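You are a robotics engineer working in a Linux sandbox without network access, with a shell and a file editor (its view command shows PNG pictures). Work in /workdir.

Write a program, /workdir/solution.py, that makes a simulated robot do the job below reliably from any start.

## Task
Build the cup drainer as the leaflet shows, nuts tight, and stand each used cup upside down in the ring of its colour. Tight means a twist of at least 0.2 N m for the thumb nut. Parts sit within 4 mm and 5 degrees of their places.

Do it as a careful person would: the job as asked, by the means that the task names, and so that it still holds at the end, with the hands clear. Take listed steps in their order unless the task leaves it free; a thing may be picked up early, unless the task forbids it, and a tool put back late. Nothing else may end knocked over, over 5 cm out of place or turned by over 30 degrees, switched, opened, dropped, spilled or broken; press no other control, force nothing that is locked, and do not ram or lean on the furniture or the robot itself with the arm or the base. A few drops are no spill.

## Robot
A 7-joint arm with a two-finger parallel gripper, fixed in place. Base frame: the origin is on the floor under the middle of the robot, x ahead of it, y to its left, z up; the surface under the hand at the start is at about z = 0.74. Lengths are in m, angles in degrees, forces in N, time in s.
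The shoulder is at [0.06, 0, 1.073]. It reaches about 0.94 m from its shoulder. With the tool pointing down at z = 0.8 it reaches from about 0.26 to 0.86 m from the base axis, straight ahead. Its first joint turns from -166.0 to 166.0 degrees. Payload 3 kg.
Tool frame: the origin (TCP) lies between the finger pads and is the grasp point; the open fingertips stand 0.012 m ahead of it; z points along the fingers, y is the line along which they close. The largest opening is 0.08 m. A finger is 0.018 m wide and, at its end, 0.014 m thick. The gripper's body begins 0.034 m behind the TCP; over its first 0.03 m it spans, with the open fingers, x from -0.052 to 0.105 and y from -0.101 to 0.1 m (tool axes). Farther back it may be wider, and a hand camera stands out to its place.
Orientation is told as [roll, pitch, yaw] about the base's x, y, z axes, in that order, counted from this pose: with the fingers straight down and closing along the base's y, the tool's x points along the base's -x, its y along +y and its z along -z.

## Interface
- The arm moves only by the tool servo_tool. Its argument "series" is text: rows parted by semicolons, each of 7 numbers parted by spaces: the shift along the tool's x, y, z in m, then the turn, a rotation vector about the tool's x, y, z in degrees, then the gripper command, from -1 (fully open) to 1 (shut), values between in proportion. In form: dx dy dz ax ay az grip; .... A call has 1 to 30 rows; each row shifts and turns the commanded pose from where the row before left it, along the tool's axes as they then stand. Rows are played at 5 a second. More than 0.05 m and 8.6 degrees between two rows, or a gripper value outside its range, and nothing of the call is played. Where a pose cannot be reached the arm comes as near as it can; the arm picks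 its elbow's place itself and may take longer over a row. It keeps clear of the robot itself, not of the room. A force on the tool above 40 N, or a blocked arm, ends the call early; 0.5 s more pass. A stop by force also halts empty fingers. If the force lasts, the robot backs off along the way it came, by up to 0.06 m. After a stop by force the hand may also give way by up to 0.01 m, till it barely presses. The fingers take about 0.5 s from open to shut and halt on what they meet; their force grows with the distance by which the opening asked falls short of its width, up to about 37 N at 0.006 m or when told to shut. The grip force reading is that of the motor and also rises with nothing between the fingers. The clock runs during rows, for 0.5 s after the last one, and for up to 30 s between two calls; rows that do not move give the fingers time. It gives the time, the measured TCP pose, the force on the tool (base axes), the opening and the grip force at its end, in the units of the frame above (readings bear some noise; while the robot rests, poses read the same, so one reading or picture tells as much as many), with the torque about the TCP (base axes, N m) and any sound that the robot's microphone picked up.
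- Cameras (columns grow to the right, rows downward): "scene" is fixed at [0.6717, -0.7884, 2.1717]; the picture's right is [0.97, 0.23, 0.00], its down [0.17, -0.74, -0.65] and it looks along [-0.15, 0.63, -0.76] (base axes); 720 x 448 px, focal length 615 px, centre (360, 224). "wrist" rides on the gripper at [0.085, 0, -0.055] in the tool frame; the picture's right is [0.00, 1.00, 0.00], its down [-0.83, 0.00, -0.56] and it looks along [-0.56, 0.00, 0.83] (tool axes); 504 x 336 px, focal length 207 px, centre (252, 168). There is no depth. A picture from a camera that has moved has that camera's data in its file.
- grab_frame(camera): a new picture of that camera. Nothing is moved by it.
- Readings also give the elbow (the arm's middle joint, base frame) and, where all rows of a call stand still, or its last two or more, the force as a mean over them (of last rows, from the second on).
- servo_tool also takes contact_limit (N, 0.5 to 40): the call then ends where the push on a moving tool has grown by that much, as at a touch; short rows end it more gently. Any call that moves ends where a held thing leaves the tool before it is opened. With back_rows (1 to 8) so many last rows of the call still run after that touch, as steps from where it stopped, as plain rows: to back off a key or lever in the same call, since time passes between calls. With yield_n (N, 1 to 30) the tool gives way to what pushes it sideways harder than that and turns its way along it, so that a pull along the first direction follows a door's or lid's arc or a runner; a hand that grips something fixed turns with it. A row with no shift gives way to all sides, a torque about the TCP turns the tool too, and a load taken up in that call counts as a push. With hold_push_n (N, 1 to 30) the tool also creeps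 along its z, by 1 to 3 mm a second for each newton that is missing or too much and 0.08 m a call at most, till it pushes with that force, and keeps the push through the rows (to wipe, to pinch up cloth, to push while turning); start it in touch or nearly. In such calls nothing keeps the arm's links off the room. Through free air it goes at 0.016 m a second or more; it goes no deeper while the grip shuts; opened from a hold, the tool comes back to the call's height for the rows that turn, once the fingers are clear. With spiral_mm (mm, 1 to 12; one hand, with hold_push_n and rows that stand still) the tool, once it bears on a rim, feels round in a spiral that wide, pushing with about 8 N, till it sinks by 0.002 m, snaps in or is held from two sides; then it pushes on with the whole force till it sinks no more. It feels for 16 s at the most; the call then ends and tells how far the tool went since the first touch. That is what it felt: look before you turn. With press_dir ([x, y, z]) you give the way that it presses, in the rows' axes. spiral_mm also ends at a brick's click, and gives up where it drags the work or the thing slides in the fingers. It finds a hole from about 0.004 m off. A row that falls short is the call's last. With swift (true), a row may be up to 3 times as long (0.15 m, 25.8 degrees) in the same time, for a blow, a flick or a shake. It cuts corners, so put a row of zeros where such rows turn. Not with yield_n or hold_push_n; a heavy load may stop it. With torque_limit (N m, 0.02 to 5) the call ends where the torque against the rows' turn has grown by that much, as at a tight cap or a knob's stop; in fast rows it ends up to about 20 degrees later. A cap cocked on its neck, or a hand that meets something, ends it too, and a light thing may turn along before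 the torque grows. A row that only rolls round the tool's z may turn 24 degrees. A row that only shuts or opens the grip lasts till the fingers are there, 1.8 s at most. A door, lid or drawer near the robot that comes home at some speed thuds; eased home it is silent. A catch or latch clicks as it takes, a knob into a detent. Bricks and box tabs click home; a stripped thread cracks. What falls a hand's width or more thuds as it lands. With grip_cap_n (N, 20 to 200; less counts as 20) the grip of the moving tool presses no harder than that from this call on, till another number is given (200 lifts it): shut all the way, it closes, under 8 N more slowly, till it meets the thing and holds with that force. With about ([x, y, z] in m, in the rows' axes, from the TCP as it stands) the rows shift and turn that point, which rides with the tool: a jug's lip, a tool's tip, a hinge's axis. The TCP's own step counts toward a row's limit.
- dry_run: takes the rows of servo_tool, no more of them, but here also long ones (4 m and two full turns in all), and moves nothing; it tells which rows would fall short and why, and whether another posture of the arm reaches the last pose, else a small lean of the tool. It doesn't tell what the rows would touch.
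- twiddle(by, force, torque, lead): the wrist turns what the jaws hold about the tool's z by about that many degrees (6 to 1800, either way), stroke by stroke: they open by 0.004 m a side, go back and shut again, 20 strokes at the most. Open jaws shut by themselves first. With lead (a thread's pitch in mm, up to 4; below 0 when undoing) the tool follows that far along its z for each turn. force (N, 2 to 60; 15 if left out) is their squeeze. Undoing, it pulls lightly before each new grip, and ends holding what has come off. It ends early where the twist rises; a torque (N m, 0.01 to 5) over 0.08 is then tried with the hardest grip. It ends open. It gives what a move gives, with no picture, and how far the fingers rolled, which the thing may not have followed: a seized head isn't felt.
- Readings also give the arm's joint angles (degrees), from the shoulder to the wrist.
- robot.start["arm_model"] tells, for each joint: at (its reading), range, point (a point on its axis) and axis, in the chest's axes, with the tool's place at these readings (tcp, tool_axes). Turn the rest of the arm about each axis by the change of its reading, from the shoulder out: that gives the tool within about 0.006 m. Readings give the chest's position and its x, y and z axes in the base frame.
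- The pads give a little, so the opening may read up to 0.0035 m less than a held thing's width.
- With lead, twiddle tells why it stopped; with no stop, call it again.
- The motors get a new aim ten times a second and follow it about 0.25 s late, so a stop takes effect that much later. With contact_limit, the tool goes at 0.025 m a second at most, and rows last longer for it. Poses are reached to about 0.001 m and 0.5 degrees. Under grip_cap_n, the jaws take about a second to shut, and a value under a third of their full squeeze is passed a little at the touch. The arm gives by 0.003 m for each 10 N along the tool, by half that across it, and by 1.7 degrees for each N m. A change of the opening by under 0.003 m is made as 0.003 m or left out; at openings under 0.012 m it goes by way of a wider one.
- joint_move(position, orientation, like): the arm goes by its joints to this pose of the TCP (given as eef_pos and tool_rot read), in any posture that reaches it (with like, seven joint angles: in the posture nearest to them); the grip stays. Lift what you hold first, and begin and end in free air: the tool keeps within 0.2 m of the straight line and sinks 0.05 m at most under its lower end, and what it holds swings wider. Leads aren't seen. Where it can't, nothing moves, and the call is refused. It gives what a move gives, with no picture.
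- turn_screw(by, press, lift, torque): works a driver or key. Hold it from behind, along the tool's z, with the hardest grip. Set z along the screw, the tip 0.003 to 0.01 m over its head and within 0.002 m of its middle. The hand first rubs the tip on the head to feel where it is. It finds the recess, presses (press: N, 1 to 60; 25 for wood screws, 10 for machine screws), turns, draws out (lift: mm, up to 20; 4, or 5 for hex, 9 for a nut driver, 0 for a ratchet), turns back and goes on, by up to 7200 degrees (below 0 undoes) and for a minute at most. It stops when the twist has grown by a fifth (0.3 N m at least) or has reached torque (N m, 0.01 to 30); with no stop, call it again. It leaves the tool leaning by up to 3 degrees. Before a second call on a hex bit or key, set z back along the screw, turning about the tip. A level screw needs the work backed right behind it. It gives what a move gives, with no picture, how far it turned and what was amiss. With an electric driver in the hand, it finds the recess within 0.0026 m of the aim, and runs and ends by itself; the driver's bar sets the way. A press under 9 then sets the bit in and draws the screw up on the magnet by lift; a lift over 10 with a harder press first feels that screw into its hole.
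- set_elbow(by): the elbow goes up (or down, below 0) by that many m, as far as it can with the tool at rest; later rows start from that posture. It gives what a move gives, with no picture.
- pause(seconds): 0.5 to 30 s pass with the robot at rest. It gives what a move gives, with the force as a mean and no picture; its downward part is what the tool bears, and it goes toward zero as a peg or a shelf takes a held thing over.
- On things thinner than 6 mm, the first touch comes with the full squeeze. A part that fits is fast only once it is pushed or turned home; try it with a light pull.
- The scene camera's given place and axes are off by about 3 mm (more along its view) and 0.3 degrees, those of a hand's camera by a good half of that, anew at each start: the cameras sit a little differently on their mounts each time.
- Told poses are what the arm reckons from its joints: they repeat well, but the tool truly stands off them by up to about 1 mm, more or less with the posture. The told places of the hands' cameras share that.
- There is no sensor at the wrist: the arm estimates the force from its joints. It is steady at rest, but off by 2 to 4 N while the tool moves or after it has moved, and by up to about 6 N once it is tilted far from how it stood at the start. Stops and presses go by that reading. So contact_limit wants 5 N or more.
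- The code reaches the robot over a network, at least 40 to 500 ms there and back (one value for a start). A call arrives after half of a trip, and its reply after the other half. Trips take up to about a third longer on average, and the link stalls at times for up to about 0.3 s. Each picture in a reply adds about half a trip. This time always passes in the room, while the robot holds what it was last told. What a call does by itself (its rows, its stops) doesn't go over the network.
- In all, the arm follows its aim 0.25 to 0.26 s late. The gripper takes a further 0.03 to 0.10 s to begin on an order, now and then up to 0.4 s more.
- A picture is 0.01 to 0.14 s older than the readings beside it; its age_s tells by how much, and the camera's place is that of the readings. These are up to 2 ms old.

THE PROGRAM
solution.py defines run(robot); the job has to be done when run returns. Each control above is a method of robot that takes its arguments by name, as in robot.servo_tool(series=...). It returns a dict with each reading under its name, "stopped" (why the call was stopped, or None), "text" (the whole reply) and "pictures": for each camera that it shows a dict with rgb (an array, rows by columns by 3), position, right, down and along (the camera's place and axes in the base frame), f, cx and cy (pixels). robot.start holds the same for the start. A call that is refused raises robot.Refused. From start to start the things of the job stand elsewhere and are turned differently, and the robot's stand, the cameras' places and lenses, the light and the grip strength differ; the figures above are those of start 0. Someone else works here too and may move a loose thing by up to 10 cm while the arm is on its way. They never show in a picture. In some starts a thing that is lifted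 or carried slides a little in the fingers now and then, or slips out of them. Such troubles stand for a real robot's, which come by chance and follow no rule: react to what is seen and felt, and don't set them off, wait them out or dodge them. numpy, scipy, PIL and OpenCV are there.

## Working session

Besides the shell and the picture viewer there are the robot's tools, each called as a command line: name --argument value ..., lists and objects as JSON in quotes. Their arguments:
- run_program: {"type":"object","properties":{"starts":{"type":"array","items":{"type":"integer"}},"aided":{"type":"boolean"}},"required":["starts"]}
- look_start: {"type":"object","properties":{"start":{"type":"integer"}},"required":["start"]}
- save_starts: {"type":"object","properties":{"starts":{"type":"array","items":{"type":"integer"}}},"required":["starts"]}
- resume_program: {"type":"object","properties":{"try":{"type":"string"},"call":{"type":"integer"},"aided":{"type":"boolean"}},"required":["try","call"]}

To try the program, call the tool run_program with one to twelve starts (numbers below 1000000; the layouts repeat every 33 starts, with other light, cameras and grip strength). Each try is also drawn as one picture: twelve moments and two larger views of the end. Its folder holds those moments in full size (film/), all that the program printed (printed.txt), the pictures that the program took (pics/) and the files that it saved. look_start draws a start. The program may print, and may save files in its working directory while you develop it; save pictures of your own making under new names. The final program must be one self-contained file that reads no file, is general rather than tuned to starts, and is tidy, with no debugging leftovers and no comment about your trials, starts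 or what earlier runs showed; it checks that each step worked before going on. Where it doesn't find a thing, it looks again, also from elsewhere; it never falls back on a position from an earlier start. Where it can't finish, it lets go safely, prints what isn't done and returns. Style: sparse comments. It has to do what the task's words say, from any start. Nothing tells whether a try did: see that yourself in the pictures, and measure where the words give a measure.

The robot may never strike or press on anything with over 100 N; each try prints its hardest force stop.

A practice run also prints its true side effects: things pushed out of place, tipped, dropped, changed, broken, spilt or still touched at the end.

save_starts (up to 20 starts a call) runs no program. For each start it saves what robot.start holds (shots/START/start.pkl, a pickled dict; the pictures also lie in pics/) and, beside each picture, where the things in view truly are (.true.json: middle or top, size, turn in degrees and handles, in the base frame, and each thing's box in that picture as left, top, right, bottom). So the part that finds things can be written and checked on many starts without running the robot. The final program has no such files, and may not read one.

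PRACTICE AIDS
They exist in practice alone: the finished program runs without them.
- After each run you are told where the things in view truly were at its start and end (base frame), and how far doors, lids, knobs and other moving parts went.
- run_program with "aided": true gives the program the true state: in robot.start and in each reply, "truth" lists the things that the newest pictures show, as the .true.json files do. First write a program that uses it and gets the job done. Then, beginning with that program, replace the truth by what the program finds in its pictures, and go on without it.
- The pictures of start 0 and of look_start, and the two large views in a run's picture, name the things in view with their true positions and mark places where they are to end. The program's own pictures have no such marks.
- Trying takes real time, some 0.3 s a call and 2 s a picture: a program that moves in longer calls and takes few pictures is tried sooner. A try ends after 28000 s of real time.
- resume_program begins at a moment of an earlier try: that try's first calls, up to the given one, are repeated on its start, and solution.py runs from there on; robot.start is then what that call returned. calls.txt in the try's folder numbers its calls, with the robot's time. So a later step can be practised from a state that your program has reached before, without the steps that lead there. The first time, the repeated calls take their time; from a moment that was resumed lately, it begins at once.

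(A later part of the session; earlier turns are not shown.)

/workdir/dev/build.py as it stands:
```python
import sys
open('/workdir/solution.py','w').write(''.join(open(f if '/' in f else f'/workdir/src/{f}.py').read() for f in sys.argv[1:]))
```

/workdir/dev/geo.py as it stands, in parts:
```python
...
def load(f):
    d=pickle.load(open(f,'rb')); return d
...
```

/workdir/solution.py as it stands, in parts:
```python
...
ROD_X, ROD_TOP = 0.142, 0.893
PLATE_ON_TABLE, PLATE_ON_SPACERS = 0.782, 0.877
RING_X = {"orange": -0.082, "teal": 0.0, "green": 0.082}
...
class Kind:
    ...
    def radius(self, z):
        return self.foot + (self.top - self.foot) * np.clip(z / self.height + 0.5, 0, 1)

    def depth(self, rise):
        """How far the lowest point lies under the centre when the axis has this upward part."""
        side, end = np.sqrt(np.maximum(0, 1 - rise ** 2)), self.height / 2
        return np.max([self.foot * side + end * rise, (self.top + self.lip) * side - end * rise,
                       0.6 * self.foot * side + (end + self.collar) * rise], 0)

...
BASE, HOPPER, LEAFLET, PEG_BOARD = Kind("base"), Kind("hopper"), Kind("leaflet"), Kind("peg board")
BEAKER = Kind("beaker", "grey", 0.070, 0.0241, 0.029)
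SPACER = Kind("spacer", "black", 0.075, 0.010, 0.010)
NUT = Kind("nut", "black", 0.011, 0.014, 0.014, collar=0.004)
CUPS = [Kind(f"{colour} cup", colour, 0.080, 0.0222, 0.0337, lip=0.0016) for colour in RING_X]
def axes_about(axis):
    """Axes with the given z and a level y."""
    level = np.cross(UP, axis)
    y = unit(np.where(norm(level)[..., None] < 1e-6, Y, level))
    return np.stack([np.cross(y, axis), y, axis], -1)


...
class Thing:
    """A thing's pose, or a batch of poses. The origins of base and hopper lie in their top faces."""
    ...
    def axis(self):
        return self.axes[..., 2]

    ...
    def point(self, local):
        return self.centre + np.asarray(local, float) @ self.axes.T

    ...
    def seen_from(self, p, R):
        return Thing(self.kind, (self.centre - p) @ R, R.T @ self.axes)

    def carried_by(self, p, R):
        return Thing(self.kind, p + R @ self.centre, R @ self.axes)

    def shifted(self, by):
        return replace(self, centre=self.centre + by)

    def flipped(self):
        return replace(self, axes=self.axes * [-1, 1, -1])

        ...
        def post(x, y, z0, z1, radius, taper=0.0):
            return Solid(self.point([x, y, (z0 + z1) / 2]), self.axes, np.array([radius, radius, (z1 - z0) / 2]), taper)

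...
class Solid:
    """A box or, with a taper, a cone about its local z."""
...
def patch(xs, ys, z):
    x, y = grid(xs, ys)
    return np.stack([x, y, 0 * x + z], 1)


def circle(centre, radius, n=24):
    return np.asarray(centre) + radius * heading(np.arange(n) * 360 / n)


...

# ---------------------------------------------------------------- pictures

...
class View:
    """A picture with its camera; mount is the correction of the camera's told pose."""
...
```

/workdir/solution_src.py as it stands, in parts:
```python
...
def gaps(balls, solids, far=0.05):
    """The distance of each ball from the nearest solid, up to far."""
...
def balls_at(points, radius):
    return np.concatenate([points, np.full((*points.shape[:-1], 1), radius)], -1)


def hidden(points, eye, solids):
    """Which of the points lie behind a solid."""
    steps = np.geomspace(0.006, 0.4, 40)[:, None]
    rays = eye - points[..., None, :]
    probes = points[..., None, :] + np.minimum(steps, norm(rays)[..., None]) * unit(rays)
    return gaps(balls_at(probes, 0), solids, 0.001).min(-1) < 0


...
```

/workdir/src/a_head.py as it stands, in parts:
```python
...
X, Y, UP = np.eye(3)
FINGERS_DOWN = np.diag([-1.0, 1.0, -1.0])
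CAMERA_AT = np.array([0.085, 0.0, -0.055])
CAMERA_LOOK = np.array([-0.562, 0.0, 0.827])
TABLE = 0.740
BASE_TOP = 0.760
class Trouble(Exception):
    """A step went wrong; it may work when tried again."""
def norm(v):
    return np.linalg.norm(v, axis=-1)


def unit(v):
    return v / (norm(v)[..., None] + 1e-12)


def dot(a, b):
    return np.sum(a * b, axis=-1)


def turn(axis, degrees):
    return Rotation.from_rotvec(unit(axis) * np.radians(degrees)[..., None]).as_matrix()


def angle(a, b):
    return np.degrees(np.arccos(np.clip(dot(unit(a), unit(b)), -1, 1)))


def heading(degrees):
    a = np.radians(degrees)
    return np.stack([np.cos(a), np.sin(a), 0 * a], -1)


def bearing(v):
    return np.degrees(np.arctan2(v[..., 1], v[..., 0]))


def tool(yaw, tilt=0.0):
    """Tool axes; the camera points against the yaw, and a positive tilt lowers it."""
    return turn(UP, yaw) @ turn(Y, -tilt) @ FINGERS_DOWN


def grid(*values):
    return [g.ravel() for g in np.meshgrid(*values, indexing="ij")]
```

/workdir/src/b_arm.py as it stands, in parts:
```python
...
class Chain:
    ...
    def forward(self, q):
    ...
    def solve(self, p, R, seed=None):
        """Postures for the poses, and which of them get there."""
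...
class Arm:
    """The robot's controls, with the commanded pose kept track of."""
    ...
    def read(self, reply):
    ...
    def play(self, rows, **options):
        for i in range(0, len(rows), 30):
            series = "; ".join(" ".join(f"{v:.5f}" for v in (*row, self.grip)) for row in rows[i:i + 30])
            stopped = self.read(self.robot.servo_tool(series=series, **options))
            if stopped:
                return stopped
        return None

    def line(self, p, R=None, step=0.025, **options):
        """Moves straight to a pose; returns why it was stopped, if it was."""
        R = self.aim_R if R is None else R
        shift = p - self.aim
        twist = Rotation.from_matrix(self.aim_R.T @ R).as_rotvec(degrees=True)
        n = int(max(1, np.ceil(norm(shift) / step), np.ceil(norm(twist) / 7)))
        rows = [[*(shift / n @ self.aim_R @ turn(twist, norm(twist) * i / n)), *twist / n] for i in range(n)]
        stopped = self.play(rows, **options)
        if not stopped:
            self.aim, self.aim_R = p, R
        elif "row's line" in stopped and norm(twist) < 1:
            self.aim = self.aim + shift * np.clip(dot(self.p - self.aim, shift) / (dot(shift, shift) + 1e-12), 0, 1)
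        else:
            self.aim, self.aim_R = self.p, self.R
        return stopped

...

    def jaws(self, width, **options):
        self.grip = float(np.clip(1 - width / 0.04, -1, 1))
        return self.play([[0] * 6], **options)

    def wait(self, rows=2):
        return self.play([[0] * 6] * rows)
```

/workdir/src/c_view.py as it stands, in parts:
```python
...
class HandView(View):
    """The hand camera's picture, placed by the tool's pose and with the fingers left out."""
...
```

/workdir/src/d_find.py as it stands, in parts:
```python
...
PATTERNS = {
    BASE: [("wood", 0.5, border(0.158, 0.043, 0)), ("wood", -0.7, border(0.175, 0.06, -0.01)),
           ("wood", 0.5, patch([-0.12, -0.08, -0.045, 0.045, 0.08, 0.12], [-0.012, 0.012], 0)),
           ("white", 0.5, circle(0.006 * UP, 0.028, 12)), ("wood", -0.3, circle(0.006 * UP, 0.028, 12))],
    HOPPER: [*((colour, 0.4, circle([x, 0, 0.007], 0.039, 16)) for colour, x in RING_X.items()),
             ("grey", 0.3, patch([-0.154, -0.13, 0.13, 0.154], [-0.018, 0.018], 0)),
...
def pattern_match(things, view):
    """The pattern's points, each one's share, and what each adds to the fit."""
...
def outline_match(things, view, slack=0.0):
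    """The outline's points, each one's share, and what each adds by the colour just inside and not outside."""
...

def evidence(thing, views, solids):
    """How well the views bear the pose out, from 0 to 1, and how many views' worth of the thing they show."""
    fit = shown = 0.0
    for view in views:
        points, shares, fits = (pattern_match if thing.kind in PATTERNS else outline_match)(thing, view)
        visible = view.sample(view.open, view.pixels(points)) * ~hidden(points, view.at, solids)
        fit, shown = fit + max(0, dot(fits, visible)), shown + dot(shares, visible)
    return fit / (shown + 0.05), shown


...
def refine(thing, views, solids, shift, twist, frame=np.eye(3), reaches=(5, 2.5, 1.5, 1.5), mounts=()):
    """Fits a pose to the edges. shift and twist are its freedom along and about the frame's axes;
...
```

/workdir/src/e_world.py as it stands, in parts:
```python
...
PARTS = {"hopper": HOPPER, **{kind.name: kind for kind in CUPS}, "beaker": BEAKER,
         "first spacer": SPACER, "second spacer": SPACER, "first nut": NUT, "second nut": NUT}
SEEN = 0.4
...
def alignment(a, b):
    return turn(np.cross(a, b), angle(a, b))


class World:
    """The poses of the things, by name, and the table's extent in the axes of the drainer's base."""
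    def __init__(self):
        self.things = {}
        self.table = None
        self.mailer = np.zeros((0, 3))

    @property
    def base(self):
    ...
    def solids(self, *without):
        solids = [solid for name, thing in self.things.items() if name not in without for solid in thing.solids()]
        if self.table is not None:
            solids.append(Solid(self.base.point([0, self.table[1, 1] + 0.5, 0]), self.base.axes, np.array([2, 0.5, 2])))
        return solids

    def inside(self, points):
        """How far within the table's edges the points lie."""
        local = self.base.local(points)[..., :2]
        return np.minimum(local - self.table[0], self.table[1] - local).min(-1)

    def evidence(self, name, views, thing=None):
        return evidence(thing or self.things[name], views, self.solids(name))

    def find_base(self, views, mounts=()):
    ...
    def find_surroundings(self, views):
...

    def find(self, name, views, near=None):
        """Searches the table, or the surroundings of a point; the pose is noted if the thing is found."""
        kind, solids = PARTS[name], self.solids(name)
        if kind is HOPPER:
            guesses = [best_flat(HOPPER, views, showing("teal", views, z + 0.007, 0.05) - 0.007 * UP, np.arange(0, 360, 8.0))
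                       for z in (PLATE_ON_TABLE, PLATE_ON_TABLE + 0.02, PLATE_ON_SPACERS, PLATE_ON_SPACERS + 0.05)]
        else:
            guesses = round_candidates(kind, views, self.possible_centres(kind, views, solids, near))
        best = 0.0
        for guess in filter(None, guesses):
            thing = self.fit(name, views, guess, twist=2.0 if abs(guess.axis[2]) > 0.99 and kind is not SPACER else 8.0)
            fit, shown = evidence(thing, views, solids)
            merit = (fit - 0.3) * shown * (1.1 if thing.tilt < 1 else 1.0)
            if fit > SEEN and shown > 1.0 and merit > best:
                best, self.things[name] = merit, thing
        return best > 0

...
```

```bash
cd /workdir; cat > src/f_plan.py <<'E'


# ---------------------------------------------------------------- planning

BACK_OFF, HOVER = 0.055, 0.04
RESTAGING = 4.0
COLUMN = Solid(np.array([0.06, 0, 0.7]), np.eye(3), np.array([0.13, 0.13, 0.5]), 0.0)
FINGER = np.array([*((x, y, 0.009, 0.003) for x in (-0.006, 0.006) for y in (0.003, 0.011)),
                   (-0.003, 0.007, 0.001, 0.007), (0.003, 0.007, 0.001, 0.007),
                   (0, 0.01, -0.01, 0.01), (0, 0.012, -0.022, 0.0115), (0, 0.014, -0.032, 0.012)])
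PALM = np.vstack([balls_at(patch([-0.011, 0, 0.011], np.linspace(-0.091, 0.091, 11), -0.044), 0.013),
                  balls_at(patch([0], np.linspace(-0.077, 0.077, 7), -0.066), 0.03),
                  balls_at(patch([0], np.linspace(-0.07, 0.07, 5), -0.092), 0.038),
                  [(-0.041, 0, z, 0.019) for z in (-0.056, -0.08)],
                  [(0.092, 0, -0.066, 0.027), (0.07, 0, -0.085, 0.02), (0.045, 0, -0.1, 0.02)],
                  [(0, 0, z, 0.056) for z in (-0.13, -0.17, -0.21, -0.25)]])


def hand_balls(width):
    finger = FINGER + [0, width / 2, 0, 0]
    return np.vstack([finger, finger * [1, -1, 1, 1], PALM])


def posed(balls, p, R):
    points = p[..., None, :] + balls[..., :3] @ np.swapaxes(R, -1, -2)
    return np.concatenate([points, np.broadcast_to(balls[..., 3:], (*points.shape[:-1], 1))], -1)


def headroom(balls):
    return (balls[..., 2] - balls[..., 3]).min(-1) - TABLE


def tool_pose(thing, hold, near):
    """The tool pose, nearest to the given axes, at which the held thing has this pose."""
    R = thing.axes @ hold.axes.T if thing.kind is HOPPER else alignment(near @ hold.axis, thing.axis) @ near
    return thing.centre - R @ hold.centre, R


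@dataclass
class Holds:
    """Poses of a thing in the tool's axes, with the opening that lets it go and a cost for each."""
    poses: Thing
    openings: np.ndarray
    costs: np.ndarray


def opening_for(hold):
    kind = hold.kind
    if kind is HOPPER:
        return 0.034 + 0 * hold.centre[..., 0]
    return np.minimum(0.08, 2 * kind.radius(0.012 - dot(hold.centre, hold.axis)) + 0.016)


@cache
def holds_of(kind):
    """The jaws close on the web between two of the hopper's rings, or across a round thing's axis."""
    if kind is HOPPER:
        side, yaw, lean = grid([-0.041, 0.041], [-90, 90], np.arange(-24, 25, 8))
        axes = tool(0, lean).transpose(0, 2, 1) @ turn(UP, yaw)
        poses = Thing(kind, -side[:, None] * axes[..., 0] - 0.001 * axes[..., 2], axes)
        return Holds(poses, opening_for(poses), np.abs(lean) / 12)
    rows = []
    for lean in range(-180, 180, 10):
        axes, upright = tool(0, lean).T, np.cos(np.radians(lean))
        along = max(0, kind.height / 2 - 0.015) * np.sign(upright) * (abs(upright) > 0.3)
        clear = [short for short in (0, 0.005, 0.009)
                 if gaps(PALM, Thing(kind, short * UP - along * axes[:, 2], axes).solids()).min() > 0]
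        rows += [(short * UP - along * axes[:, 2], axes, (short / 0.007) ** 2) for short in clear[:3 if kind.foot < 0.02 else 1]]
    centres, axes, costs = map(np.array, zip(*rows))
    poses = Thing(kind, centres, axes)
    return Holds(poses, opening_for(poses), costs)


@dataclass
class Goal:
    """Where a thing is let go, in the axes of another; rise is the height at which it clears rod or ring."""
    pose: Thing
    on: str = "base"
    rise: float = 0.0
    drop: float = 0.0

    def over(self, bearer):
        return self.pose.carried_by(bearer.centre, bearer.axes)


@dataclass
class Access:
    """For each place and each hold, the best tool pose and posture, and their cost."""
    cost: np.ndarray
    p: np.ndarray
    R: np.ndarray
    q: np.ndarray

    def __getitem__(self, index):
        return Access(self.cost[index], self.p[index], self.R[index], self.q[index])


class Planner:
    """Chooses holds, resting places and paths that keep hand and arm clear of everything."""

    def __init__(self, chain, world):
        self.chain, self.world = chain, world

    def arm_balls(self, q):
        _, _, points, axes = self.chain.forward(q)
        elbow, wrist = points[:, 3], points[:, 4]
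        return np.concatenate([balls_at(np.stack([wrist + d * axes[:, 5] for d in (-0.06, 0, 0.06)], 1), 0.065),
                               balls_at(np.stack([wrist + s * (elbow - wrist) for s in (0.2, 0.4, 0.7, 1)], 1), 0.08)], 1)

    def room(self, q, balls, solids):
        """The least distance of the arm, and of the balls that ride on the tool, from anything."""
        riding = posed(balls, *self.chain.forward(q)[:2])
        everything = np.concatenate([riding, self.arm_balls(q)], 1)
        return np.min([gaps(everything, solids).min(1), headroom(everything), gaps(riding, [COLUMN]).min(1)], 0)

    def access(self, places, holds, solids, rise=0.0):
        """The empty hand comes and goes along its fingers; the laden one goes straight up and down."""
        shape = len(places.centre), len(holds.costs)
        spins = [0] if places.kind is HOPPER else np.arange(0, 360, 10 if shape[0] == 1 else 20)
        place, hold, spin = grid(range(shape[0]), range(shape[1]), spins)
        R = places.axes[place] @ turn(UP, spin) @ holds.poses.axes[hold].transpose(0, 2, 1)
        p = places.centre[place] - np.einsum("nij,nj->ni", R, holds.poses.centre[hold])
        tilt, roll = angle(R[..., 2], -UP), np.abs(angle(R[..., 1], UP) - 90)
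        keep = np.flatnonzero((tilt < 70) & (roll < (32 if shape[0] == 1 else 5)))
        hands, gap = np.array([hand_balls(width) for width in holds.openings]), np.ones(len(p))
        stations = [(back, 0) for back in np.linspace(0, BACK_OFF, 4)] + [(BACK_OFF, HOVER)]
        for back, up in stations + [(0, up) for up in np.arange(0.025, rise + 0.04, 0.025)]:
            balls = posed(hands[hold[keep]], p[keep] - back * R[keep, :, 2] + up * UP, R[keep])
            gap[keep] = np.minimum(gap[keep], gaps(balls, solids + [COLUMN], 0.025).min(1))
            keep = keep[(gap[keep] > 0.001) & (headroom(balls) > 0.0019)]
        cost = np.full(len(p), np.inf)
        q = np.zeros((len(p), 7))
        if len(keep):
            q[keep], reached = self.chain.solve(p[keep], R[keep])
            strain = self.chain.strain(q[keep])
            for offset in (HOVER * UP - BACK_OFF * R[keep, :, 2], (rise + 0.04) * UP):
                raised, also = self.chain.solve(p[keep] + offset, R[keep], q[keep])
                reached, strain = reached & also, np.maximum(strain, self.chain.strain(raised))
            arm = self.arm_balls(q[keep])
            reached &= (gaps(arm, solids).min(1) > 0.012) & (headroom(arm) > 0.012)
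            total = strain + (tilt[keep] / 40) ** 2 + (roll[keep] / 15) ** 2 + 5 * np.exp(-gap[keep] / 0.005)
            cost[keep] = np.where(reached, total, np.inf)
        best = cost.reshape(*shape, -1).argmin(2) + len(spins) * np.arange(shape[0] * shape[1]).reshape(shape)
        return Access(cost, p, R, q)[best]

    def resting_places(self, kind, solids):
        """Stable poses in the roomiest spots of the table, and a cost for each."""
        world = self.world
        spots = world.base.point(patch(np.arange(-0.3, 0.63, 0.02), np.arange(-0.2, 0.3, 0.02), TABLE - BASE_TOP))
        room = np.minimum(gaps(balls_at(spots + 0.02 * UP, 0), solids, 0.13), world.inside(spots) + 0.03)
        on_mailer = (norm(spots[:, None] - world.mailer) < 0.03).any(1)
        costs = 20 * (0.13 - room) + 0.5 * on_mailer + (np.abs(norm(spots[:, :2]) - 0.6) / 0.2) ** 4
        if kind is HOPPER:
            axes = turn(UP, np.arange(0, 360, 15.0))
        else:
            lying = np.sqrt(1 - kind.lying_rise ** 2) * heading(np.arange(0, 360, 20.0)) + kind.lying_rise * UP
            axes = axes_about(np.vstack([UP, -UP] + ([] if kind is SPACER else [lying])))
        heights = PLATE_ON_TABLE - TABLE + 0 * axes[:, 2, 2] if kind is HOPPER else kind.depth(axes[:, 2, 2])
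        rows = []
        for _ in range(9):
            spot = np.argmin(costs)
            for turned, height in zip(axes, heights):
                balls = Thing(kind, spots[spot] + height * UP, turned).balls()
                if gaps(balls, solids).min() > 0.015 and world.inside(balls[:, :3]).min() > 0.035:
                    rows.append((spots[spot] + height * UP, turned, costs[spot]))
            costs[norm(spots - spots[spot]) < 0.07] = 1e3
        if not rows:
            raise Trouble("there is no room on the table")
        centres, axes, costs = map(np.array, zip(*rows))
        return Thing(kind, centres, axes), costs

    def destination(self, name, goal, holds, before):
        """The best of the holds, given their costs so far, and where to go with it: to the goal,
        or to a resting place from which another hold leads on. With no goal, any resting place does."""
        solids, usual = self.world.solids(name), holds_of(PARTS[name])

        def cost_at_goal(some):
            return self.access(goal.over(self.world.things[goal.on])[None], some, solids, goal.rise).cost[0]

        direct = before + (cost_at_goal(holds) if goal else np.inf)
        if direct.min() < 9:
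            return np.argmin(direct), goal
        places, place_costs = self.resting_places(PARTS[name], solids)
        there = self.access(places, usual, solids).cost
        onward = place_costs + RESTAGING + (there + usual.costs).min(1)
        if goal:
            final, onward = cost_at_goal(usual), np.full(len(place_costs), np.inf)
            for _ in range(3):
                by_hold = np.minimum(final, (there + onward[:, None]).min(0))
                onward = place_costs + RESTAGING + (there + usual.costs + by_hold).min(1)
        staged = before + (there if holds is usual else self.access(places, holds, solids).cost) + onward[:, None]
        if min(direct.min(), staged.min()) == np.inf:
            raise Trouble(f"there is no way to put the {name} down")
        if direct.min() <= staged.min():
            return np.argmin(direct), goal
        place, hold = np.unravel_index(np.argmin(staged), staged.shape)
        return hold, Goal(places[place].seen_from(self.world.base.centre, self.world.base.axes))

    def ways_out(self, p, R, q, balls, solids):
        """Straight lines from a pose into free air: their lengths, ends and postures."""
        up, out = grid([0.03, 0.06, 0.1, 0.15, 0.21, 0.28], [0, -0.6, 0.6])
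        ends = p + np.vstack([0 * UP, up[:, None] * (UP + out[:, None] * unit(p * [1, 1, 0]))])
        postures, reached = self.chain.solve(ends, np.tile(R, (len(ends), 1, 1)), np.tile(q, (len(ends), 1)))
        room = np.array([self.room(np.linspace(q, end, 16), balls, solids) for end in postures])
        good = reached & (room[:, -1] > 0.02) & (room.min(1) > min(room[0, 0], 0.008) - 0.002)
        return [(1.5 * norm(end - p) - 0.5 * (end - p)[2], end, posture) for end, posture in zip(ends[good], postures[good])]

    def path(self, start, end, balls, solids, laden):
        """The end of a line out from the start, the postures to swing through, and the start of a line in."""
        options = [(a[0] + b[0] + bend / 60, a, b, bend) for a in self.ways_out(*start, balls, solids)
                   for b in self.ways_out(*end, balls, solids) for bend in (0, 8, 16, 28)]
        best = np.inf, None
        for cost, (_, out, first), (_, into, last), bend in sorted(options, key=lambda option: option[0]):
            if cost > best[0]:
                break
            n = int(np.radians(np.abs(last - first)) @ [0.7, 0.7, 0.4, 0.5, 0.25, 0.25, 0.15] / 0.025) + 6
            share = np.linspace(0, 1, n)[:, None]
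            postures = first + share * (last - first) - bend * (1 - np.abs(2 * share - 1)) * np.eye(7)[1]
            if self.room(postures, balls, solids).min() > 0.018:
                cost += laden * 3 * np.maximum(0, 0.03 - self.world.inside(self.chain.forward(postures)[0])).max() if laden else 0
                best = min(best, (cost, (out, postures, into, bend)), key=lambda option: option[0])
        if best[1] is None:
            raise Trouble("there is no free path")
        return best[1]

    def viewpoint(self, point, yaw, distance, balls, solids):
        """A tool pose and posture from which the hand camera sees the point, if possible looking along the yaw."""
        turned, tilt, farther = grid([0, -15, 15, -30, 30, -60, 60, -90, 90, 135, -135, 180], [-20, -5, 10, 25], [0, 0.05, 0.1])
        R = tool(yaw + turned, tilt)
        eyes = point - (distance + farther)[:, None] * (R @ CAMERA_LOOK)
        p = eyes - R @ CAMERA_AT
        q, reached = self.chain.solve(p, R)
        cost = self.chain.strain(q) + np.abs(turned) / 30 + (tilt + 20) / 20 + 20 * farther
        cost += [4 * hidden(point, eye, solids) for eye in eyes]
        cost[~reached | (self.room(q, balls, solids) < 0.025)] = np.inf
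        best = np.argmin(cost)
        if cost[best] == np.inf:
            raise Trouble("there is no place to look from")
        return p[best], R[best], q[best]
E
cat > src/g_job.py <<'E'


# ---------------------------------------------------------------- the job

def standing(kind, x, z, axis=UP):
    return Thing(kind, np.array([x, 0, z]), axes_about(axis))


BEAKER_GOAL = Goal(standing(BEAKER, 0, BEAKER.height / 2), rise=0.006)
SPACER_GOALS = [Goal(standing(SPACER, x, 0.085), rise=0.0855, drop=0.0475) for x in (-ROD_X, ROD_X)]
HOPPER_GOAL = Goal(standing(HOPPER, 0, PLATE_ON_SPACERS - BASE_TOP), rise=0.058)
NUT_GOALS = [Goal(standing(NUT, x, 0.0165), "hopper", rise=0.009) for x in (-ROD_X, ROD_X)]
CUP_GOALS = [Goal(standing(kind, RING_X[kind.colour], kind.height / 2, -UP), "hopper", rise=0.008) for kind in CUPS]
SURVEY = [(-0.15, 0), (0.0, -80), (0.1, 0), (0.15, 80), (0.38, 0)]
NUDGES = np.vstack([0 * UP, 0 * UP, circle(0 * UP, 0.0018, 6), circle(0 * UP, 0.0036, 10)])


class Job:
    def __init__(self, robot):
        self.robot = robot
        self.arm = Arm(robot)
        self.world = World()
        self.planner = Planner(self.arm.chain, self.world)
        self.mount = np.zeros(6)
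        self.views = {}
        self.held, self.hold = None, None
        self.placed = {}

    # ---- moving

    def riding(self):
        hand = hand_balls(self.arm.width)
        return np.vstack([hand, self.hold.balls()]) if self.held else hand

    def move(self, p, R=None):
        stopped = self.arm.line(p, R)
        if stopped or norm(self.arm.p - p) > 0.005:
            raise Trouble(stopped or "the hand fell short of its aim")

    def travel(self, p, R, q):
        arm = self.arm
        out, postures, into, bend = self.planner.path((arm.aim, arm.aim_R, arm.q), (p, R, q), self.riding(),
                                                      self.world.solids(self.held), bool(self.held))
        if norm(out - arm.aim) > 0.001:
            self.move(out)
        legs = int(np.abs(postures[-1] - postures[0]).max() // 70) + 1
        cuts = np.linspace(0, len(postures) - 1, legs + (legs % 2 if bend else 0) + 1).round().astype(int)
        for first, last in zip(cuts, cuts[1:]):
            ps, Rs = arm.chain.forward(postures[first:last + 1])[:2]
            if last == cuts[-1]:
                ps[-1], Rs[-1] = into, R
            stopped = arm.swing(ps, Rs, postures[last])
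            if stopped:
                raise Trouble(stopped)
        if norm(into - p) > 0.001 or norm(arm.p - p) > 0.002:
            self.move(p, R)

    # ---- looking

    def look(self):
        arm = self.arm
        arm.read(self.robot.grab_frame(camera="wrist"))
        if self.held:
            self.world.things[self.held] = self.hold.carried_by(arm.p, arm.R)
        return HandView(arm.reply["pictures"]["wrist"], self.mount, arm.p, arm.R, arm.width)

    def look_at(self, point, yaw, distance, *without):
        """A picture of a point; the yaw counts from the direction of the leaflet."""
        yaw += bearing(self.world.base.axes[:, 1])
        self.travel(*self.planner.viewpoint(point, yaw, distance, self.riding(), self.world.solids(*without)))
        return self.look()

    def overview(self, stations=SURVEY):
        return [self.look_at(self.world.base.point([x, -0.03, -0.02]), yaw, 0.4) for x, yaw in stations]

    def survey(self):
        arm, world = self.arm, self.world
        scene_mount = np.zeros(6)
        views = [View(self.robot.start["pictures"]["scene"], scene_mount)]
        if not world.find_base(views):
            raise Trouble("the drainer's base was not found")
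        base = world.base
        world.unknown = [Solid(base.point([0, y, 0]), base.axes, np.array([2, 0.5, top])) for y, top in ((0, 0.15), (0.68, 0.26))]
        views += self.overview()
        world.find_base(views, (self.mount, scene_mount))
        world.find_surroundings(views)
        world.unknown = []
        missing = [name for name in PARTS if not self.find(name, views)]
        for name in missing:
            self.search(name)

    def find(self, name, views, near=None):
        found = self.world.find(name, views, near)
        if found:
            self.views[name] = views
        return found

    def search(self, name):
        """Looks for a thing about its last place, then all over the table."""
        self.arm.jaws(0.08)
        if name in self.world.things:
            near = self.world.things[name].centre * [1, 1, 0] + (TABLE + 0.03) * UP
            if self.find(name, [self.look_at(near, yaw, 0.3, name) for yaw in (0, -70, 70)], near):
                return True
        return self.find(name, self.overview(SURVEY + [(0.6, 0), (0.3, 180), (-0.1, 180)]))

    def moved(self, name, view):
        fit, shown = self.world.evidence(name, [view], slack=0.003)
        return shown > 0.5 and fit < 0.3

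    def watch(self, name):
        """Looks closely at the thing to be taken; if it or a neighbour has moved, finds it again."""
        world, view = self.world, self.look()
        moved = [other for other in PARTS if other in world.things and other not in self.placed
                 and norm(world.things[other].centre - self.arm.p) < 0.22 and self.moved(other, view)]
        if moved:
            self.back_off()
            for other in moved:
                self.search(other)
            raise Trouble(f"not where it was: {', '.join(moved)}")
        self.views[name] = self.views[name][-5:] + [view]
        world.things[name] = world.fit(name, self.views[name])

    def watch_hold(self):
        """Measures how the held thing sits in the fingers."""
        world, arm, view = self.world, self.arm, self.look()
        if not self.gripping(PARTS[self.held]):
            raise Trouble(f"the {self.held} has slipped out")
        thing = world.fit_in_hand(self.held, view, arm.p, arm.R)
        world.things[self.held], self.hold = thing, thing.seen_from(arm.p, arm.R)
        return view

    # ---- taking and putting

    def gripping(self, kind):
        low, high = (0.012, 0.028) if kind is HOPPER else (2 * kind.foot - 0.006, 2 * (kind.top + kind.lip) + 0.003)
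        return low < self.arm.width < high

    def back_off(self):
        self.arm.line(self.arm.aim - BACK_OFF * self.arm.aim_R[:, 2])

    def grasp_pose(self, name, hold, R):
        p, R = tool_pose(self.world.things[name], hold, R)
        return p + max(0, 0.002 - headroom(posed(hand_balls(self.arm.width), p, R))) * UP, R

    def take(self, name, hold, access, lift):
        arm, kind = self.arm, PARTS[name]
        arm.jaws(opening_for(hold))
        self.travel(access.p - BACK_OFF * access.R[:, 2] + HOVER * UP, access.R, access.q)
        self.watch(name)
        p, R = self.grasp_pose(name, hold, access.R)
        if norm(p - access.p) > 0.006 or angle(R[:, 2], access.R[:, 2]) > 6:
            raise Trouble(f"the {name} lies differently")
        self.move(p - BACK_OFF * R[:, 2], R)
        arm.line(p, contact_limit=8)
        if norm(arm.p - p) > 0.004:
            self.back_off()
            self.search(name)
            raise Trouble(f"the fingers met something on the way to the {name}")
        self.watch(name)
        p, R = self.grasp_pose(name, hold, R)
        if norm(p - arm.aim) > 0.0015:
            arm.line(p, R, contact_limit=8)
        before = self.world.things[name].seen_from(arm.p, arm.R)
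        arm.jaws(0, grip_cap_n=20 if kind in CUPS else 200)
        arm.wait()
        self.held = name
        self.hold = Thing(kind, before.centre - (before.centre - hold.centre) * Y, before.axes)
        if not self.gripping(kind):
            raise Trouble(f"the fingers missed the {name}")
        self.move(arm.aim + lift * UP)
        self.watch_hold()

    def single_hold(self):
        poses = self.hold[None]
        return Holds(poses, opening_for(poses), np.zeros(1))

    def put(self, goal):
        arm, world, name = self.arm, self.world, self.held
        access = self.planner.access(goal.over(world.things[goal.on])[None], self.single_hold(), world.solids(name), goal.rise)[0, 0]
        if access.cost == np.inf:
            raise Trouble(f"the {name} cannot be put there in this hold")
        self.travel(access.p + (goal.rise + 0.02) * UP, access.R, access.q)
        for attempt, nudge in enumerate(NUDGES):
            if attempt < 2 or attempt % 4 == 0:
                view = self.watch_hold()
                place = goal.over(world.sighted(goal.on, view) if goal.rise else world.base)
            p, R = tool_pose(place, self.hold, access.R)
            if norm(p - access.p) > 0.012 or angle(R[:, 2], access.R[:, 2]) > 10:
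                raise Trouble(f"the {name} has slid in the fingers")
            self.move(p + nudge + (goal.rise + 0.007) * UP, R)
            if self.lower(p + nudge, goal):
                return self.let_go(place.shifted(-goal.drop * UP))
            self.move(arm.aim + 0.012 * UP)
        raise Trouble(f"the {name} does not go into its place")

    def lower(self, p, goal):
        """Lowers the held thing till it bears; tells whether it got past the top of its rod or ring."""
        arm = self.arm
        arm.line(p - (0 if goal.drop else 0.005) * UP, contact_limit=6)
        if not self.gripping(self.hold.kind):
            raise Trouble(f"the {self.held} has slipped out")
        return arm.p[2] - p[2] < (0.5 * goal.rise if goal.rise > 0.02 else 0.0035 if goal.rise else 0.008)

    def let_go(self, place):
        name, self.held = self.held, None
        self.arm.jaws(opening_for(self.hold))
        self.arm.wait()
        self.world.things[name] = place
        self.back_off()
        self.move(self.arm.aim + HOVER * UP)
        self.views[name] = [self.look()]
        thing = self.world.fit(name, self.views[name])
        if self.world.evidence(name, self.views[name], thing)[0] > SEEN:
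            self.world.things[name] = thing
        else:
            self.search(name)

    def transfer(self, name, goal):
        """Takes a thing up and puts it at its goal or, where one hold can't do that, down on the way."""
        world, kind = self.world, PARTS[name]
        thing, holds = world.things[name], holds_of(kind)
        ends = [thing, thing.flipped()] if kind is SPACER else [thing]
        takes = [self.planner.access(end[None], holds, world.solids(name))[0] for end in ends]
        costs = np.array([take.cost for take in takes])
        if costs.min() == np.inf:
            raise Trouble(f"the {name} is out of the hand's reach")
        hold, target = self.planner.destination(name, goal, holds, costs.min(0) + holds.costs)
        end = np.argmin(costs[:, hold])
        world.things[name] = ends[end]
        on_rod = goal and norm((thing.centre - goal.over(world.things[goal.on]).centre)[:2]) < 0.015
        self.take(name, holds.poses[hold], takes[end][hold], 0.03 + (goal.rise if on_rod else 0))
        self.put(target)

    def recover(self, goal):
        """After a trouble: puts down what is still held, or finds what has left the fingers."""
        name = self.held
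        for _ in range(3):
            if not self.held:
                return
            try:
                self.watch_hold()
                self.put(self.planner.destination(name, goal, self.single_hold(), np.zeros(1))[1])
            except Trouble as trouble:
                print("Retrying:", trouble)
                goal = None
                if self.held and not self.gripping(PARTS[name]):
                    self.held = None
                    self.arm.jaws(opening_for(self.hold))
                    self.back_off()
                    self.search(name)

    def in_place(self, name, goal):
        thing, place = self.world.things[name], goal.over(self.world.things[goal.on])
        off = thing.centre - place.centre + goal.drop * UP
        if thing.kind is NUT:
            return norm(off[:2]) < 0.004 and abs(off[2]) < 0.01
        skew = angle(thing.axes[:, 0], place.axes[:, 0]) if thing.kind is HOPPER else 0
        tilt = min(thing.tilt, 180 - thing.tilt) if thing.kind is SPACER else angle(thing.axis, place.axis)
        return norm(off[:2]) < 0.004 and abs(off[2]) < 0.004 and max(tilt, skew) < 4.5

    def place_all(self, goals):
        """Brings the named things to their goals, in whichever order works."""
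        waiting = list(goals)
        for _ in range(12 * len(waiting)):
            name = waiting[0]
            try:
                if name in self.world.things or self.search(name):
                    if not self.in_place(name, goals[name]):
                        self.transfer(name, goals[name])
            except Trouble as trouble:
                print("Retrying:", trouble)
                self.recover(goals[name])
                if "reach" in str(trouble):
                    waiting.append(waiting.pop(0))
            if name in self.world.things and not self.held and self.in_place(name, goals[name]):
                waiting.remove(name)
                self.placed[name] = goals[name]
                if PARTS[name] is NUT:
                    self.tighten(name, goals[name])
            if not waiting:
                return
        raise Trouble(f"not in place: {', '.join(waiting)}")

    # ---- the nuts

    def tighten(self, name, goal):
        arm, world = self.arm, self.world
        rod = goal.over(world.things["hopper"]).centre * [1, 1, 0] + PLATE_ON_SPACERS * UP
        R = tool(bearing(world.base.axes[:, 0]) + np.array([0, 180]))
        q, reached = arm.chain.solve(np.tile(rod + 0.06 * UP, (2, 1)), R)
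        best = np.argmin(np.abs(q[:, 6] + 90) + 1e3 * ~reached)
        R = R[best]
        arm.jaws(0.042)
        self.travel(rod + 0.06 * UP, R, q[best])
        for _ in range(6):
            arm.line(rod + 0.024 * UP, R)
            stopped = arm.twiddle(by=720, lead=1.25, torque=0.3)
            arm.line(rod + 0.024 * UP, R)
            if stopped and "torque" in stopped:
                break
        arm.jaws(0.042)
        arm.line(rod + 0.0165 * UP, turn(UP, 15) @ R, contact_limit=8)
        arm.jaws(0, grip_cap_n=200)
        arm.wait()
        arm.line(arm.aim, turn(UP, -15) @ R, turn_step=2.5, torque_limit=0.5)
        arm.jaws(0.042)
        self.move(arm.aim + 0.06 * UP)
        world.things[name] = standing(NUT, 0, 0.0095).shifted(rod)
        self.views[name] = [self.look()]
        world.things[name] = world.fit(name, self.views[name])

    def build(self):
        self.survey()
        self.place_all({"beaker": BEAKER_GOAL})
        self.place_all(dict(zip(("first spacer", "second spacer"), SPACER_GOALS)))
        self.place_all({"hopper": HOPPER_GOAL})
        self.place_all(dict(zip(("first nut", "second nut"), NUT_GOALS)))
        self.place_all({kind.name: goal for kind, goal in zip(CUPS, CUP_GOALS)})


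def run(robot):
    job = Job(robot)
    try:
        job.build()
    except Trouble as trouble:
        print("Not done:", trouble)
E
python - <<'E'
def sub(f,a,b):
    s=open(f).read(); assert s.count(a)==1,(f,a,s.count(a)); open(f,'w').write(s.replace(a,b))
def between(f,a,b,new):
    s=open(f).read(); i=s.index(a); j=s.index(b,i); open(f,'w').write(s[:i]+new+s[j:])
f='/workdir/src/b_arm.py'
between(f,'    def line(','    def jaws(','''    def rows(self, ps, Rs, turn_step=7.0):
        """Rows that lead from the commanded pose straight through each of the given ones."""
        rows = []
        for p0, R0, p1, R1 in zip([self.aim, *ps], [self.aim_R, *Rs], ps, Rs):
            twist = Rotation.from_matrix(R0.T @ R1).as_rotvec(degrees=True)
            n = int(max(1, np.ceil(norm(p1 - p0) / 0.025), np.ceil(norm(twist) / turn_step)))
            rows += [[*((p1 - p0) / n @ R0 @ turn(twist, norm(twist) * i / n)), *twist / n] for i in range(n)]
        return rows

    def line(self, p, R=None, turn_step=7.0, **options):
        """Moves straight to a pose; returns why it was stopped, if it was."""
        R = self.aim_R if R is None else R
        stopped = self.play(self.rows([p], [R], turn_step), **options)
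        shift = p - self.aim
        if not stopped:
            self.aim, self.aim_R = p, R
        elif "row's line" in stopped and np.allclose(R, self.aim_R):
            self.aim = self.aim + shift * np.clip(dot(self.p - self.aim, shift) / (dot(shift, shift) + 1e-12), 0, 1)
        else:
            self.aim, self.aim_R = self.p, self.R
        return stopped

    def swing(self, ps, Rs, q):
        """Goes by the joints to the last pose, in the given posture, or else by rows through all poses."""
        rpy = Rotation.from_matrix(Rs[-1] @ FINGERS_DOWN).as_euler("xyz", degrees=True)
        try:
            stopped = self.read(self.robot.joint_move(position=ps[-1].tolist(), orientation=rpy.tolist(), like=q.tolist()))
        except self.robot.Refused:
            stopped = self.play(self.rows(ps, Rs))
        self.aim, self.aim_R = (self.p, self.R) if stopped else (ps[-1], Rs[-1])
        return stopped

    def twiddle(self, **options):
        stopped = self.read(self.robot.twiddle(**options))
        self.aim, self.aim_R = self.p, self.R
        return stopped

''')
f='/workdir/src/d_find.py'
sub(f,'def evidence(thing, views, solids):','def evidence(thing, views, solids, slack=0.0):')
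sub(f,'(pattern_match if thing.kind in PATTERNS else outline_match)(thing, view)','pattern_match(thing, view) if thing.kind in PATTERNS else outline_match(thing, view, slack)')
f='/workdir/src/e_world.py'
sub(f,'''    def evidence(self, name, views, thing=None):
        return evidence(thing or self.things[name], views, self.solids(name))''','''    def evidence(self, name, views, thing=None, slack=0.0):
        return evidence(thing or self.things[name], views, self.solids(name), slack)''')
sub(f,'        self.mailer = np.zeros((0, 3))\n','        self.mailer = np.zeros((0, 3))\n        self.unknown = []\n')
sub(f,'        return solids\n','        return solids + self.unknown\n')
sub(f,'    def find(self, name, views, near=None):','''    def sighted(self, name, view):
        """Where base or hopper seem to be in this one view, which shares the arm's error at this posture."""
        return refine(self.things[name], [view], self.solids(name), [0.001, 0.001, 0.0004], [0.01, 0.01, 0.15], reaches=(3, 2, 1.5))

    def fit_in_hand(self, name, view, p, R):
        """The held thing's pose; it can slide and pivot between the pads."""
        return refine(self.things[name], [view], [], [0.003, 0.001, 0.003], [1, 5, 1], frame=R)

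    def find(self, name, views, near=None):''')
sub('/workdir/src/f_plan.py','cost += laden * 3 * np.maximum(0, 0.03 - self.world.inside(self.chain.forward(postures)[0])).max() if laden else 0','''if laden:
                    cost += 3 * max(0, 0.03 - self.world.inside(self.chain.forward(postures)[0]).min())''')
sub('/workdir/src/f_plan.py','''        options = [(a[0] + b[0] + bend / 60, a, b, bend) for a in self.ways_out(*start, balls, solids)
                   for b in self.ways_out(*end, balls, solids) for bend in (0, 8, 16, 28)]''','''        outs, ins = self.ways_out(*start, balls, solids), self.ways_out(*end, balls, solids)
        options = [(a[0] + b[0] + bend / 60, a, b, bend) for a in outs for b in ins for bend in (0, 8, 16, 28)]''')
sub('/workdir/src/a_head.py','FINGERS_DOWN\n\n\ndef grid','FINGERS_DOWN\n\n\ndef grid')
sub('/workdir/src/a_head.py','turn(UP, yaw) @ turn(Y, -tilt)','turn(UP, yaw) @ turn(Y, -np.asarray(tilt))')
E
cat > dev/log.py <<'E'


# ================= development logging =================
import pickle, time, traceback, zlib
np.set_printoptions(precision=4,suppress=True,linewidth=200)
_LOG=[]; _T0=time.process_time(); _N=[0]; _CALLS=[0]; _TR=[[]]
def L(*a): _LOG.append(' '.join(str(x) for x in a))
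def _terr(c,T=None):
    T=_TR[0] if T is None else T
    k=c.kind; Ls=[t for t in T if k.name in t['name']]
    if not Ls: return '-'
    mid=c.centre-c.axis*(0.017 if k is HOPPER else k.collar/2)
    t=min(Ls,key=lambda t:norm(mid-t['centre'])); e=(mid-t['centre'])*1000
    return '('+' '.join(f'{v:.1f}' for v in e)+')'+(f" {c.tilt:.0f}/{t['tilt']}" if c.tilt>1 or t['tilt'] else '')+(f" y{(bearing(c.axes[:,0])-t['yaw']+180)%360-180:.1f}" if k is HOPPER else '')
def _d(t): return {'kind':t.kind.name,'centre':t.centre,'axes':t.axes}
class _Robot:
    def __init__(s,r): s.r=r; s.start=r.start; s.Refused=r.Refused; s.t=0
    def __getattr__(s,n):
        def f(**k):
            try: d=getattr(s.r,n)(**k)
            except s.r.Refused as e: L('  REFUSED',n,str(e)[:150]); raise
            _CALLS[0]+=1; s.t=d.get('time_s',s.t)
            if d.get('truth'): _TR[0]=d['truth']
            if d.get('stopped') and 'changed by as much' not in d['stopped']: L('  STOP',n,d['stopped'][:150])
            if n=='twiddle': L('  twiddle',d['fingers rolled'],d['strokes'],d['eef_pos'],d['tool_rot'],d['ft_torque'])
            if 'spiral_mm' in k: L('  spiral',[l for l in d['text'].split('\n') if not l.startswith(('chest','elbow','joint','tool_rot','contact_f','ft_','time'))])
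            for key in d:
                if 'sound' in key and d[key]: L('  SOUND',n,d[key])
            return d
        return f
def _wrap(cls,name,pre=None,post=None):
    old=getattr(cls,name)
    def new(s,*a,**k):
        if pre: pre(s,*a,**k)
        r=old(s,*a,**k)
        if post: post(s,r,*a,**k)
        return r
    setattr(cls,name,new)
def _look(s,v):
    import sys
    a=s.arm; _N[0]+=1; v.n=_N[0]; pic=dict(a.reply['pictures']['wrist']); pic['rgb']=cv2.imencode('.png',np.asarray(pic['rgb']))[1]
    pickle.dump({'pic':pic,'p':a.p,'R':a.R,'q':a.q,'w':a.width,'truth':a.reply.get('truth'),'things':{n:_d(t) for n,t in s.world.things.items()},'table':s.world.table,'held':s.held,'mount':s.mount.copy(),'by':sys._getframe(2).f_code.co_name,'call':_CALLS[0]},open(f'v{_N[0]:03d}.pkl','wb'))
_wrap(Job,'look',post=_look)
def _hd(s): return f'[c{_CALLS[0]} v{_N[0]} t{s.robot.t:.0f} cpu{time.process_time()-_T0:.0f}]'
def _ev(s,n,V): return '%.2f/%.1f'%s.world.evidence(n,V)
_wrap(Job,'find',post=lambda s,r,n,V,near=None: L(' find',n,r,_ev(s,n,V) if r else '',_terr(s.world.things[n],sum([getattr(v,'T',[]) for v in V],[])) if r else ''))
_wrap(Job,'look',post=lambda s,v: setattr(v,'T',s.arm.reply.get('truth') or []))
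_wrap(Job,'search',pre=lambda s,n: L(_hd(s),'SEARCH',n))
_wrap(Job,'transfer',pre=lambda s,n,g: L(_hd(s),'transfer',n))
_wrap(Job,'tighten',pre=lambda s,n,g: L(_hd(s),'tighten',n),post=lambda s,r,n,g: L(' tightened',s.world.things[n].centre,_terr(s.world.things[n])))
def _pose(R): return f'yaw{bearing(-R[:,0]):.0f} tilt{angle(R[:,2],-UP)*np.sign(-R[2,0]):.0f} roll{angle(R[:,1],UP)-90:.0f}'
def _hs(h): return f'{(h.centre*1e3).round(1)} lean{np.degrees(np.arctan2(-h.axis[0],-h.axis[2])):.1f} side{np.degrees(h.axis[1]):.1f}'
_wrap(Job,'take',pre=lambda s,n,h,a,l: L(_hd(s),'take',_hs(h),_pose(a.R),f'cost{a.cost:.1f} q',a.q.round().astype(int)))
_wrap(Job,'watch',post=lambda s,r,n: L('  watch',f'v{_N[0]}',_ev(s,n,s.views[n][-1:]),_terr(s.world.things[n])))
_wrap(Job,'watch_hold',post=lambda s,v: L('  hold',f'v{_N[0]}',_ev(s,s.held,[v]),_hs(s.hold),'w',s.arm.width,_terr(s.world.things[s.held])))
_wrap(Job,'put',pre=lambda s,g: L(_hd(s),'put',g.on,g.pose.centre.round(3),f'tilt{g.pose.tilt:.0f}'))
_wrap(World,'sighted',post=lambda s,r,n,v: L('  sighted',n,((r.centre-s.things[n].centre)*1e3).round(1),f'{bearing(r.axes[:,0])-bearing(s.things[n].axes[:,0]):.2f}'))
_wrap(Job,'lower',post=lambda s,r,p,g: L('  lower',r,((s.arm.p-p)*1e3).round(1),_pose(s.arm.R),'F',s.arm.force))
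def _lg(s,r,pl):
    n=[k for k,t in s.world.things.items() if t.kind is pl.kind]; n=min(n,key=lambda k:norm(s.world.things[k].centre-pl.centre)); t=s.world.things[n]
    L('  left',f'v{_N[0]}',_ev(s,n,s.views[n][-1:]),'off',((t.centre-pl.centre)*1e3).round(1),_terr(t))
_wrap(Job,'let_go',post=_lg)
_print=print
def print(*a): L('>>',*a); _SAID.append(' '.join(str(x) for x in a)[:70].replace('Retrying: ',''))
_SAID=[]
_run=run
def run(robot):
    r=_Robot(robot); P=robot.start['pictures']
    pickle.dump({'pic':dict(P['scene']),'truth':robot.start.get('truth')},open('scene.pkl','wb'))
    try: _run(r)
    except Exception: L(traceback.format_exc()); _print(traceback.format_exc()[-600:])
    L('end',r.t,'cpu',time.process_time()-_T0)
    open('log.txt','w').write('\n'.join(_LOG)+'\n'); _print(' | '.join(_SAID)[-500:])
E
cat > dev/mk.sh <<'E'
cd /workdir; python dev/build.py a_head a2_things b_arm c_view d_find e_world f_plan g_job "$@"
E
sh dev/mk.sh dev/log.py; python -c "
exec(open('/workdir/solution.py').read())
for k in (CUPS[0],BEAKER,SPACER,NUT,HOPPER): _print(k.name,len(holds_of(k).costs))
h=holds_of(CUPS[0]); _print([(round(float(np.degrees(np.arctan2(-a[0],-a[2])))),round(float(c),1)) for a,c in zip(h.poses.axis,h.costs)])
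P=pickle.load(open('/workdir/shots/0/start.pkl','rb'))
for s in range(33):
    P=pickle.load(open(f'/workdir/shots/{s}/start.pkl','rb')); w=World(); V=[View(P['pictures']['scene'],np.zeros(6))]; ok=w.find_base(V); _print(s,ok and (w.base.centre[:2].round(2),round(w.evidence('base',V)[0],2)),end='; ')
"
```

```text
orange cup 36
beaker 36
spacer 108
nut 108
hopper 28
[(-180, 0.0), (-170, 0.0), (-160, 0.0), (-150, 0.0), (-140, 0.0), (-130, 0.0), (-120, 0.0), (-110, 0.0), (-100, 0.0), (-90, 0.0), (-80, 0.5), (-70, 1.7), (-60, 1.7), (-50, 1.7), (-40, 0.5), (-30, 0.0), (-20, 0.0), (-10, 0.0), (0, 0.0), (10, 0.0), (20, 0.0), (30, 0.0), (40, 0.5), (50, 1.7), (60, 1.7), (70, 1.7), (80, 0.5), (90, 0.0), (100, 0.0), (110, 0.0), (120, 0.0), (130, 0.0), (140, 0.0), (150, 0.0), (160, 0.0), (170, 0.0)]
0 (array([0.48, 0.4 ]), np.float64(0.91)); 1 (array([0.34, 0.55]), np.float64(0.95)); 2 (array([0.41, 0.41]), np.float64(0.87)); 3 (array([0.48, 0.4 ]), np.float64(0.87)); 4 (array([0.48, 0.46]), np.float64(0.86)); 5 (array([0.48, 0.53]), np.float64(0.85)); 6 (array([0.44, 0.56]), np.float64(0.85)); 7 (array([0.49, 0.33]), np.float64(0.88)); 8 (array([0.27, 0.46]), np.float64(0.82)); 9 (array([0.48, 0.39]), np.float64(0.95)); 10 (array([0.26, 0.61]), np.float64(0.88)); 11 (array([0.55, 0.33]), np.float64(0.89)); 12 (array([0.41, 0.47]), np.float64(0.88)); 13 (array([0.48, 0.4 ]), np.float64(0.87)); 14 (array([0.27, 0.6 ]), np.float64(0.9)); 15 (array([0.34, 0.53]), np.float64(0.81)); 16 (array([0.73, 0.09]), np.float64(0.89)); 17 (array([0.52, 0.44]), np.float64(0.89)); 18 (array([ 0.61, -0.41]), np.float64(0.93)); 19 (array([0.48, 0.53]), np.float64(0.81)); 20 (array([0.49, 0.54]), np.float64(0.89)); 21 (array([0.26, 0.62]), np.float64(0.88)); 22 (array([ 0.72, -0.01]), np.float64(0.88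)); 23 (array([0.34, 0.53]), np.float64(0.87)); 24 (array([0.72, 0.03]), np.float64(0.91)); 25 (array([0.67, 0.08]), np.float64(0.89)); 26 (array([0.63, 0.33]), np.float64(0.79)); 27 (array([0.27, 0.61]), np.float64(0.92)); 28 (array([0.47, 0.53]), np.float64(0.74)); 29 (array([0.48, 0.39]), np.float64(0.84)); 30 (array([0.33, 0.39]), np.float64(0.92)); 31 (array([0.71, 0.04]), np.float64(0.93)); 32 (array([0.44, 0.58]), np.float64(0.9)); 
```

run_program --starts '[3]' --aided true

```text
start 3: the program ran to its end; ended at 3 s after 2 calls; force stops 0; side effects: none; picture: runs/017_start3/film.png
truly, at the start (base frame, m): catch beaker middle [0.632, 0.442, 0.775], turned -157.0 degrees; drain hopper middle [0.397, 0.304, 0.765], turned -44.0 degrees; spacer tube middle [0.532, 0.165, 0.777], turned -55.0 degrees; spacer tube middle [0.684, 0.186, 0.777], turned 48.0 degrees; used orange cup middle [0.308, 0.548, 0.78], turned -140.0 degrees; used teal cup middle [0.442, 0.617, 0.78], turned -94.0 degrees; used green cup middle [0.214, 0.458, 0.78], turned 122.0 degrees; thumb nut middle [0.639, 0.274, 0.757], turned 152.0 degrees; thumb nut middle [0.591, 0.135, 0.747], turned -44.0 degrees
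truly, at the end (base frame, m): catch beaker middle [0.632, 0.442, 0.775], turned -157.0 degrees; drain hopper middle [0.397, 0.304, 0.765], turned -44.0 degrees; spacer tube middle [0.532, 0.165, 0.777], turned -55.0 degrees; spacer tube middle [0.684, 0.186, 0.777], turned 48.0 degrees; used orange cup middle [0.308, 0.548, 0.78], turned -140.0 degrees; used teal cup middle [0.442, 0.617, 0.78], turned -94.0 degrees; used green cup middle [0.214, 0.458, 0.78], turned 122.0 degrees; thumb nut middle [0.639, 0.274, 0.757], turned 152.0 degrees; thumb nut middle [0.591, 0.135, 0.747], turned -44.0 degrees
0.4) for x, yaw in stations]
            ~~~~~~~~~~~~^^^^^^^^^^^^^^^^^^^^^^^^^^^^^^^^^^^^^^^^^^^^^^^^^^^^
  File "solution.py", line 1119, in look_at
    return self.look()
           ~~~~~~~~~^^
  File "solution.py", line 1410, in new
    r=old(s,*a,**k)
  File "solution.py", line 1410, in new
    r=old(s,*a,**k)
  File "solution.py", line 1110, in look
    arm.read(self.robot.grab_frame(camera="wrist"))
    ~~~~~~~~^^^^^^^^^^^^^^^^^^^^^^^^^^^^^^^^^^^^^^^
  File "solution.py", line 310, in read
    self.p = np.array(reply["eef_pos"])
                      ~~~~~^^^^^^^^^^^
KeyError: 'eef_pos'
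```

```bash
cd /workdir; python - <<'E'
def sub(f,a,b):
    s=open(f).read(); assert s.count(a)==1,(f,a,s.count(a)); open(f,'w').write(s.replace(a,b))
f='src/g_job.py'
sub(f,'''        arm.read(self.robot.grab_frame(camera="wrist"))
''','''        arm.wait(1)
        picture = self.robot.grab_frame(camera="wrist")["pictures"]["wrist"]
''')
sub(f,'HandView(arm.reply["pictures"]["wrist"],','HandView(picture,')
f='dev/log.py'
sub(f,"if d.get('truth'): _TR[0]=d['truth']","if n=='grab_frame': _TR[0]=d.get('truth') or []; s.pic=d['pictures'][k['camera']]")
sub(f,"pic=dict(a.reply['pictures']['wrist'])","pic=dict(s.robot.pic)")
sub(f,"'truth':a.reply.get('truth')","'truth':_TR[0]")
sub(f,"s.arm.reply.get('truth') or []","_TR[0]")
E
sh dev/mk.sh dev/log.py
```

```text
(no output)
```

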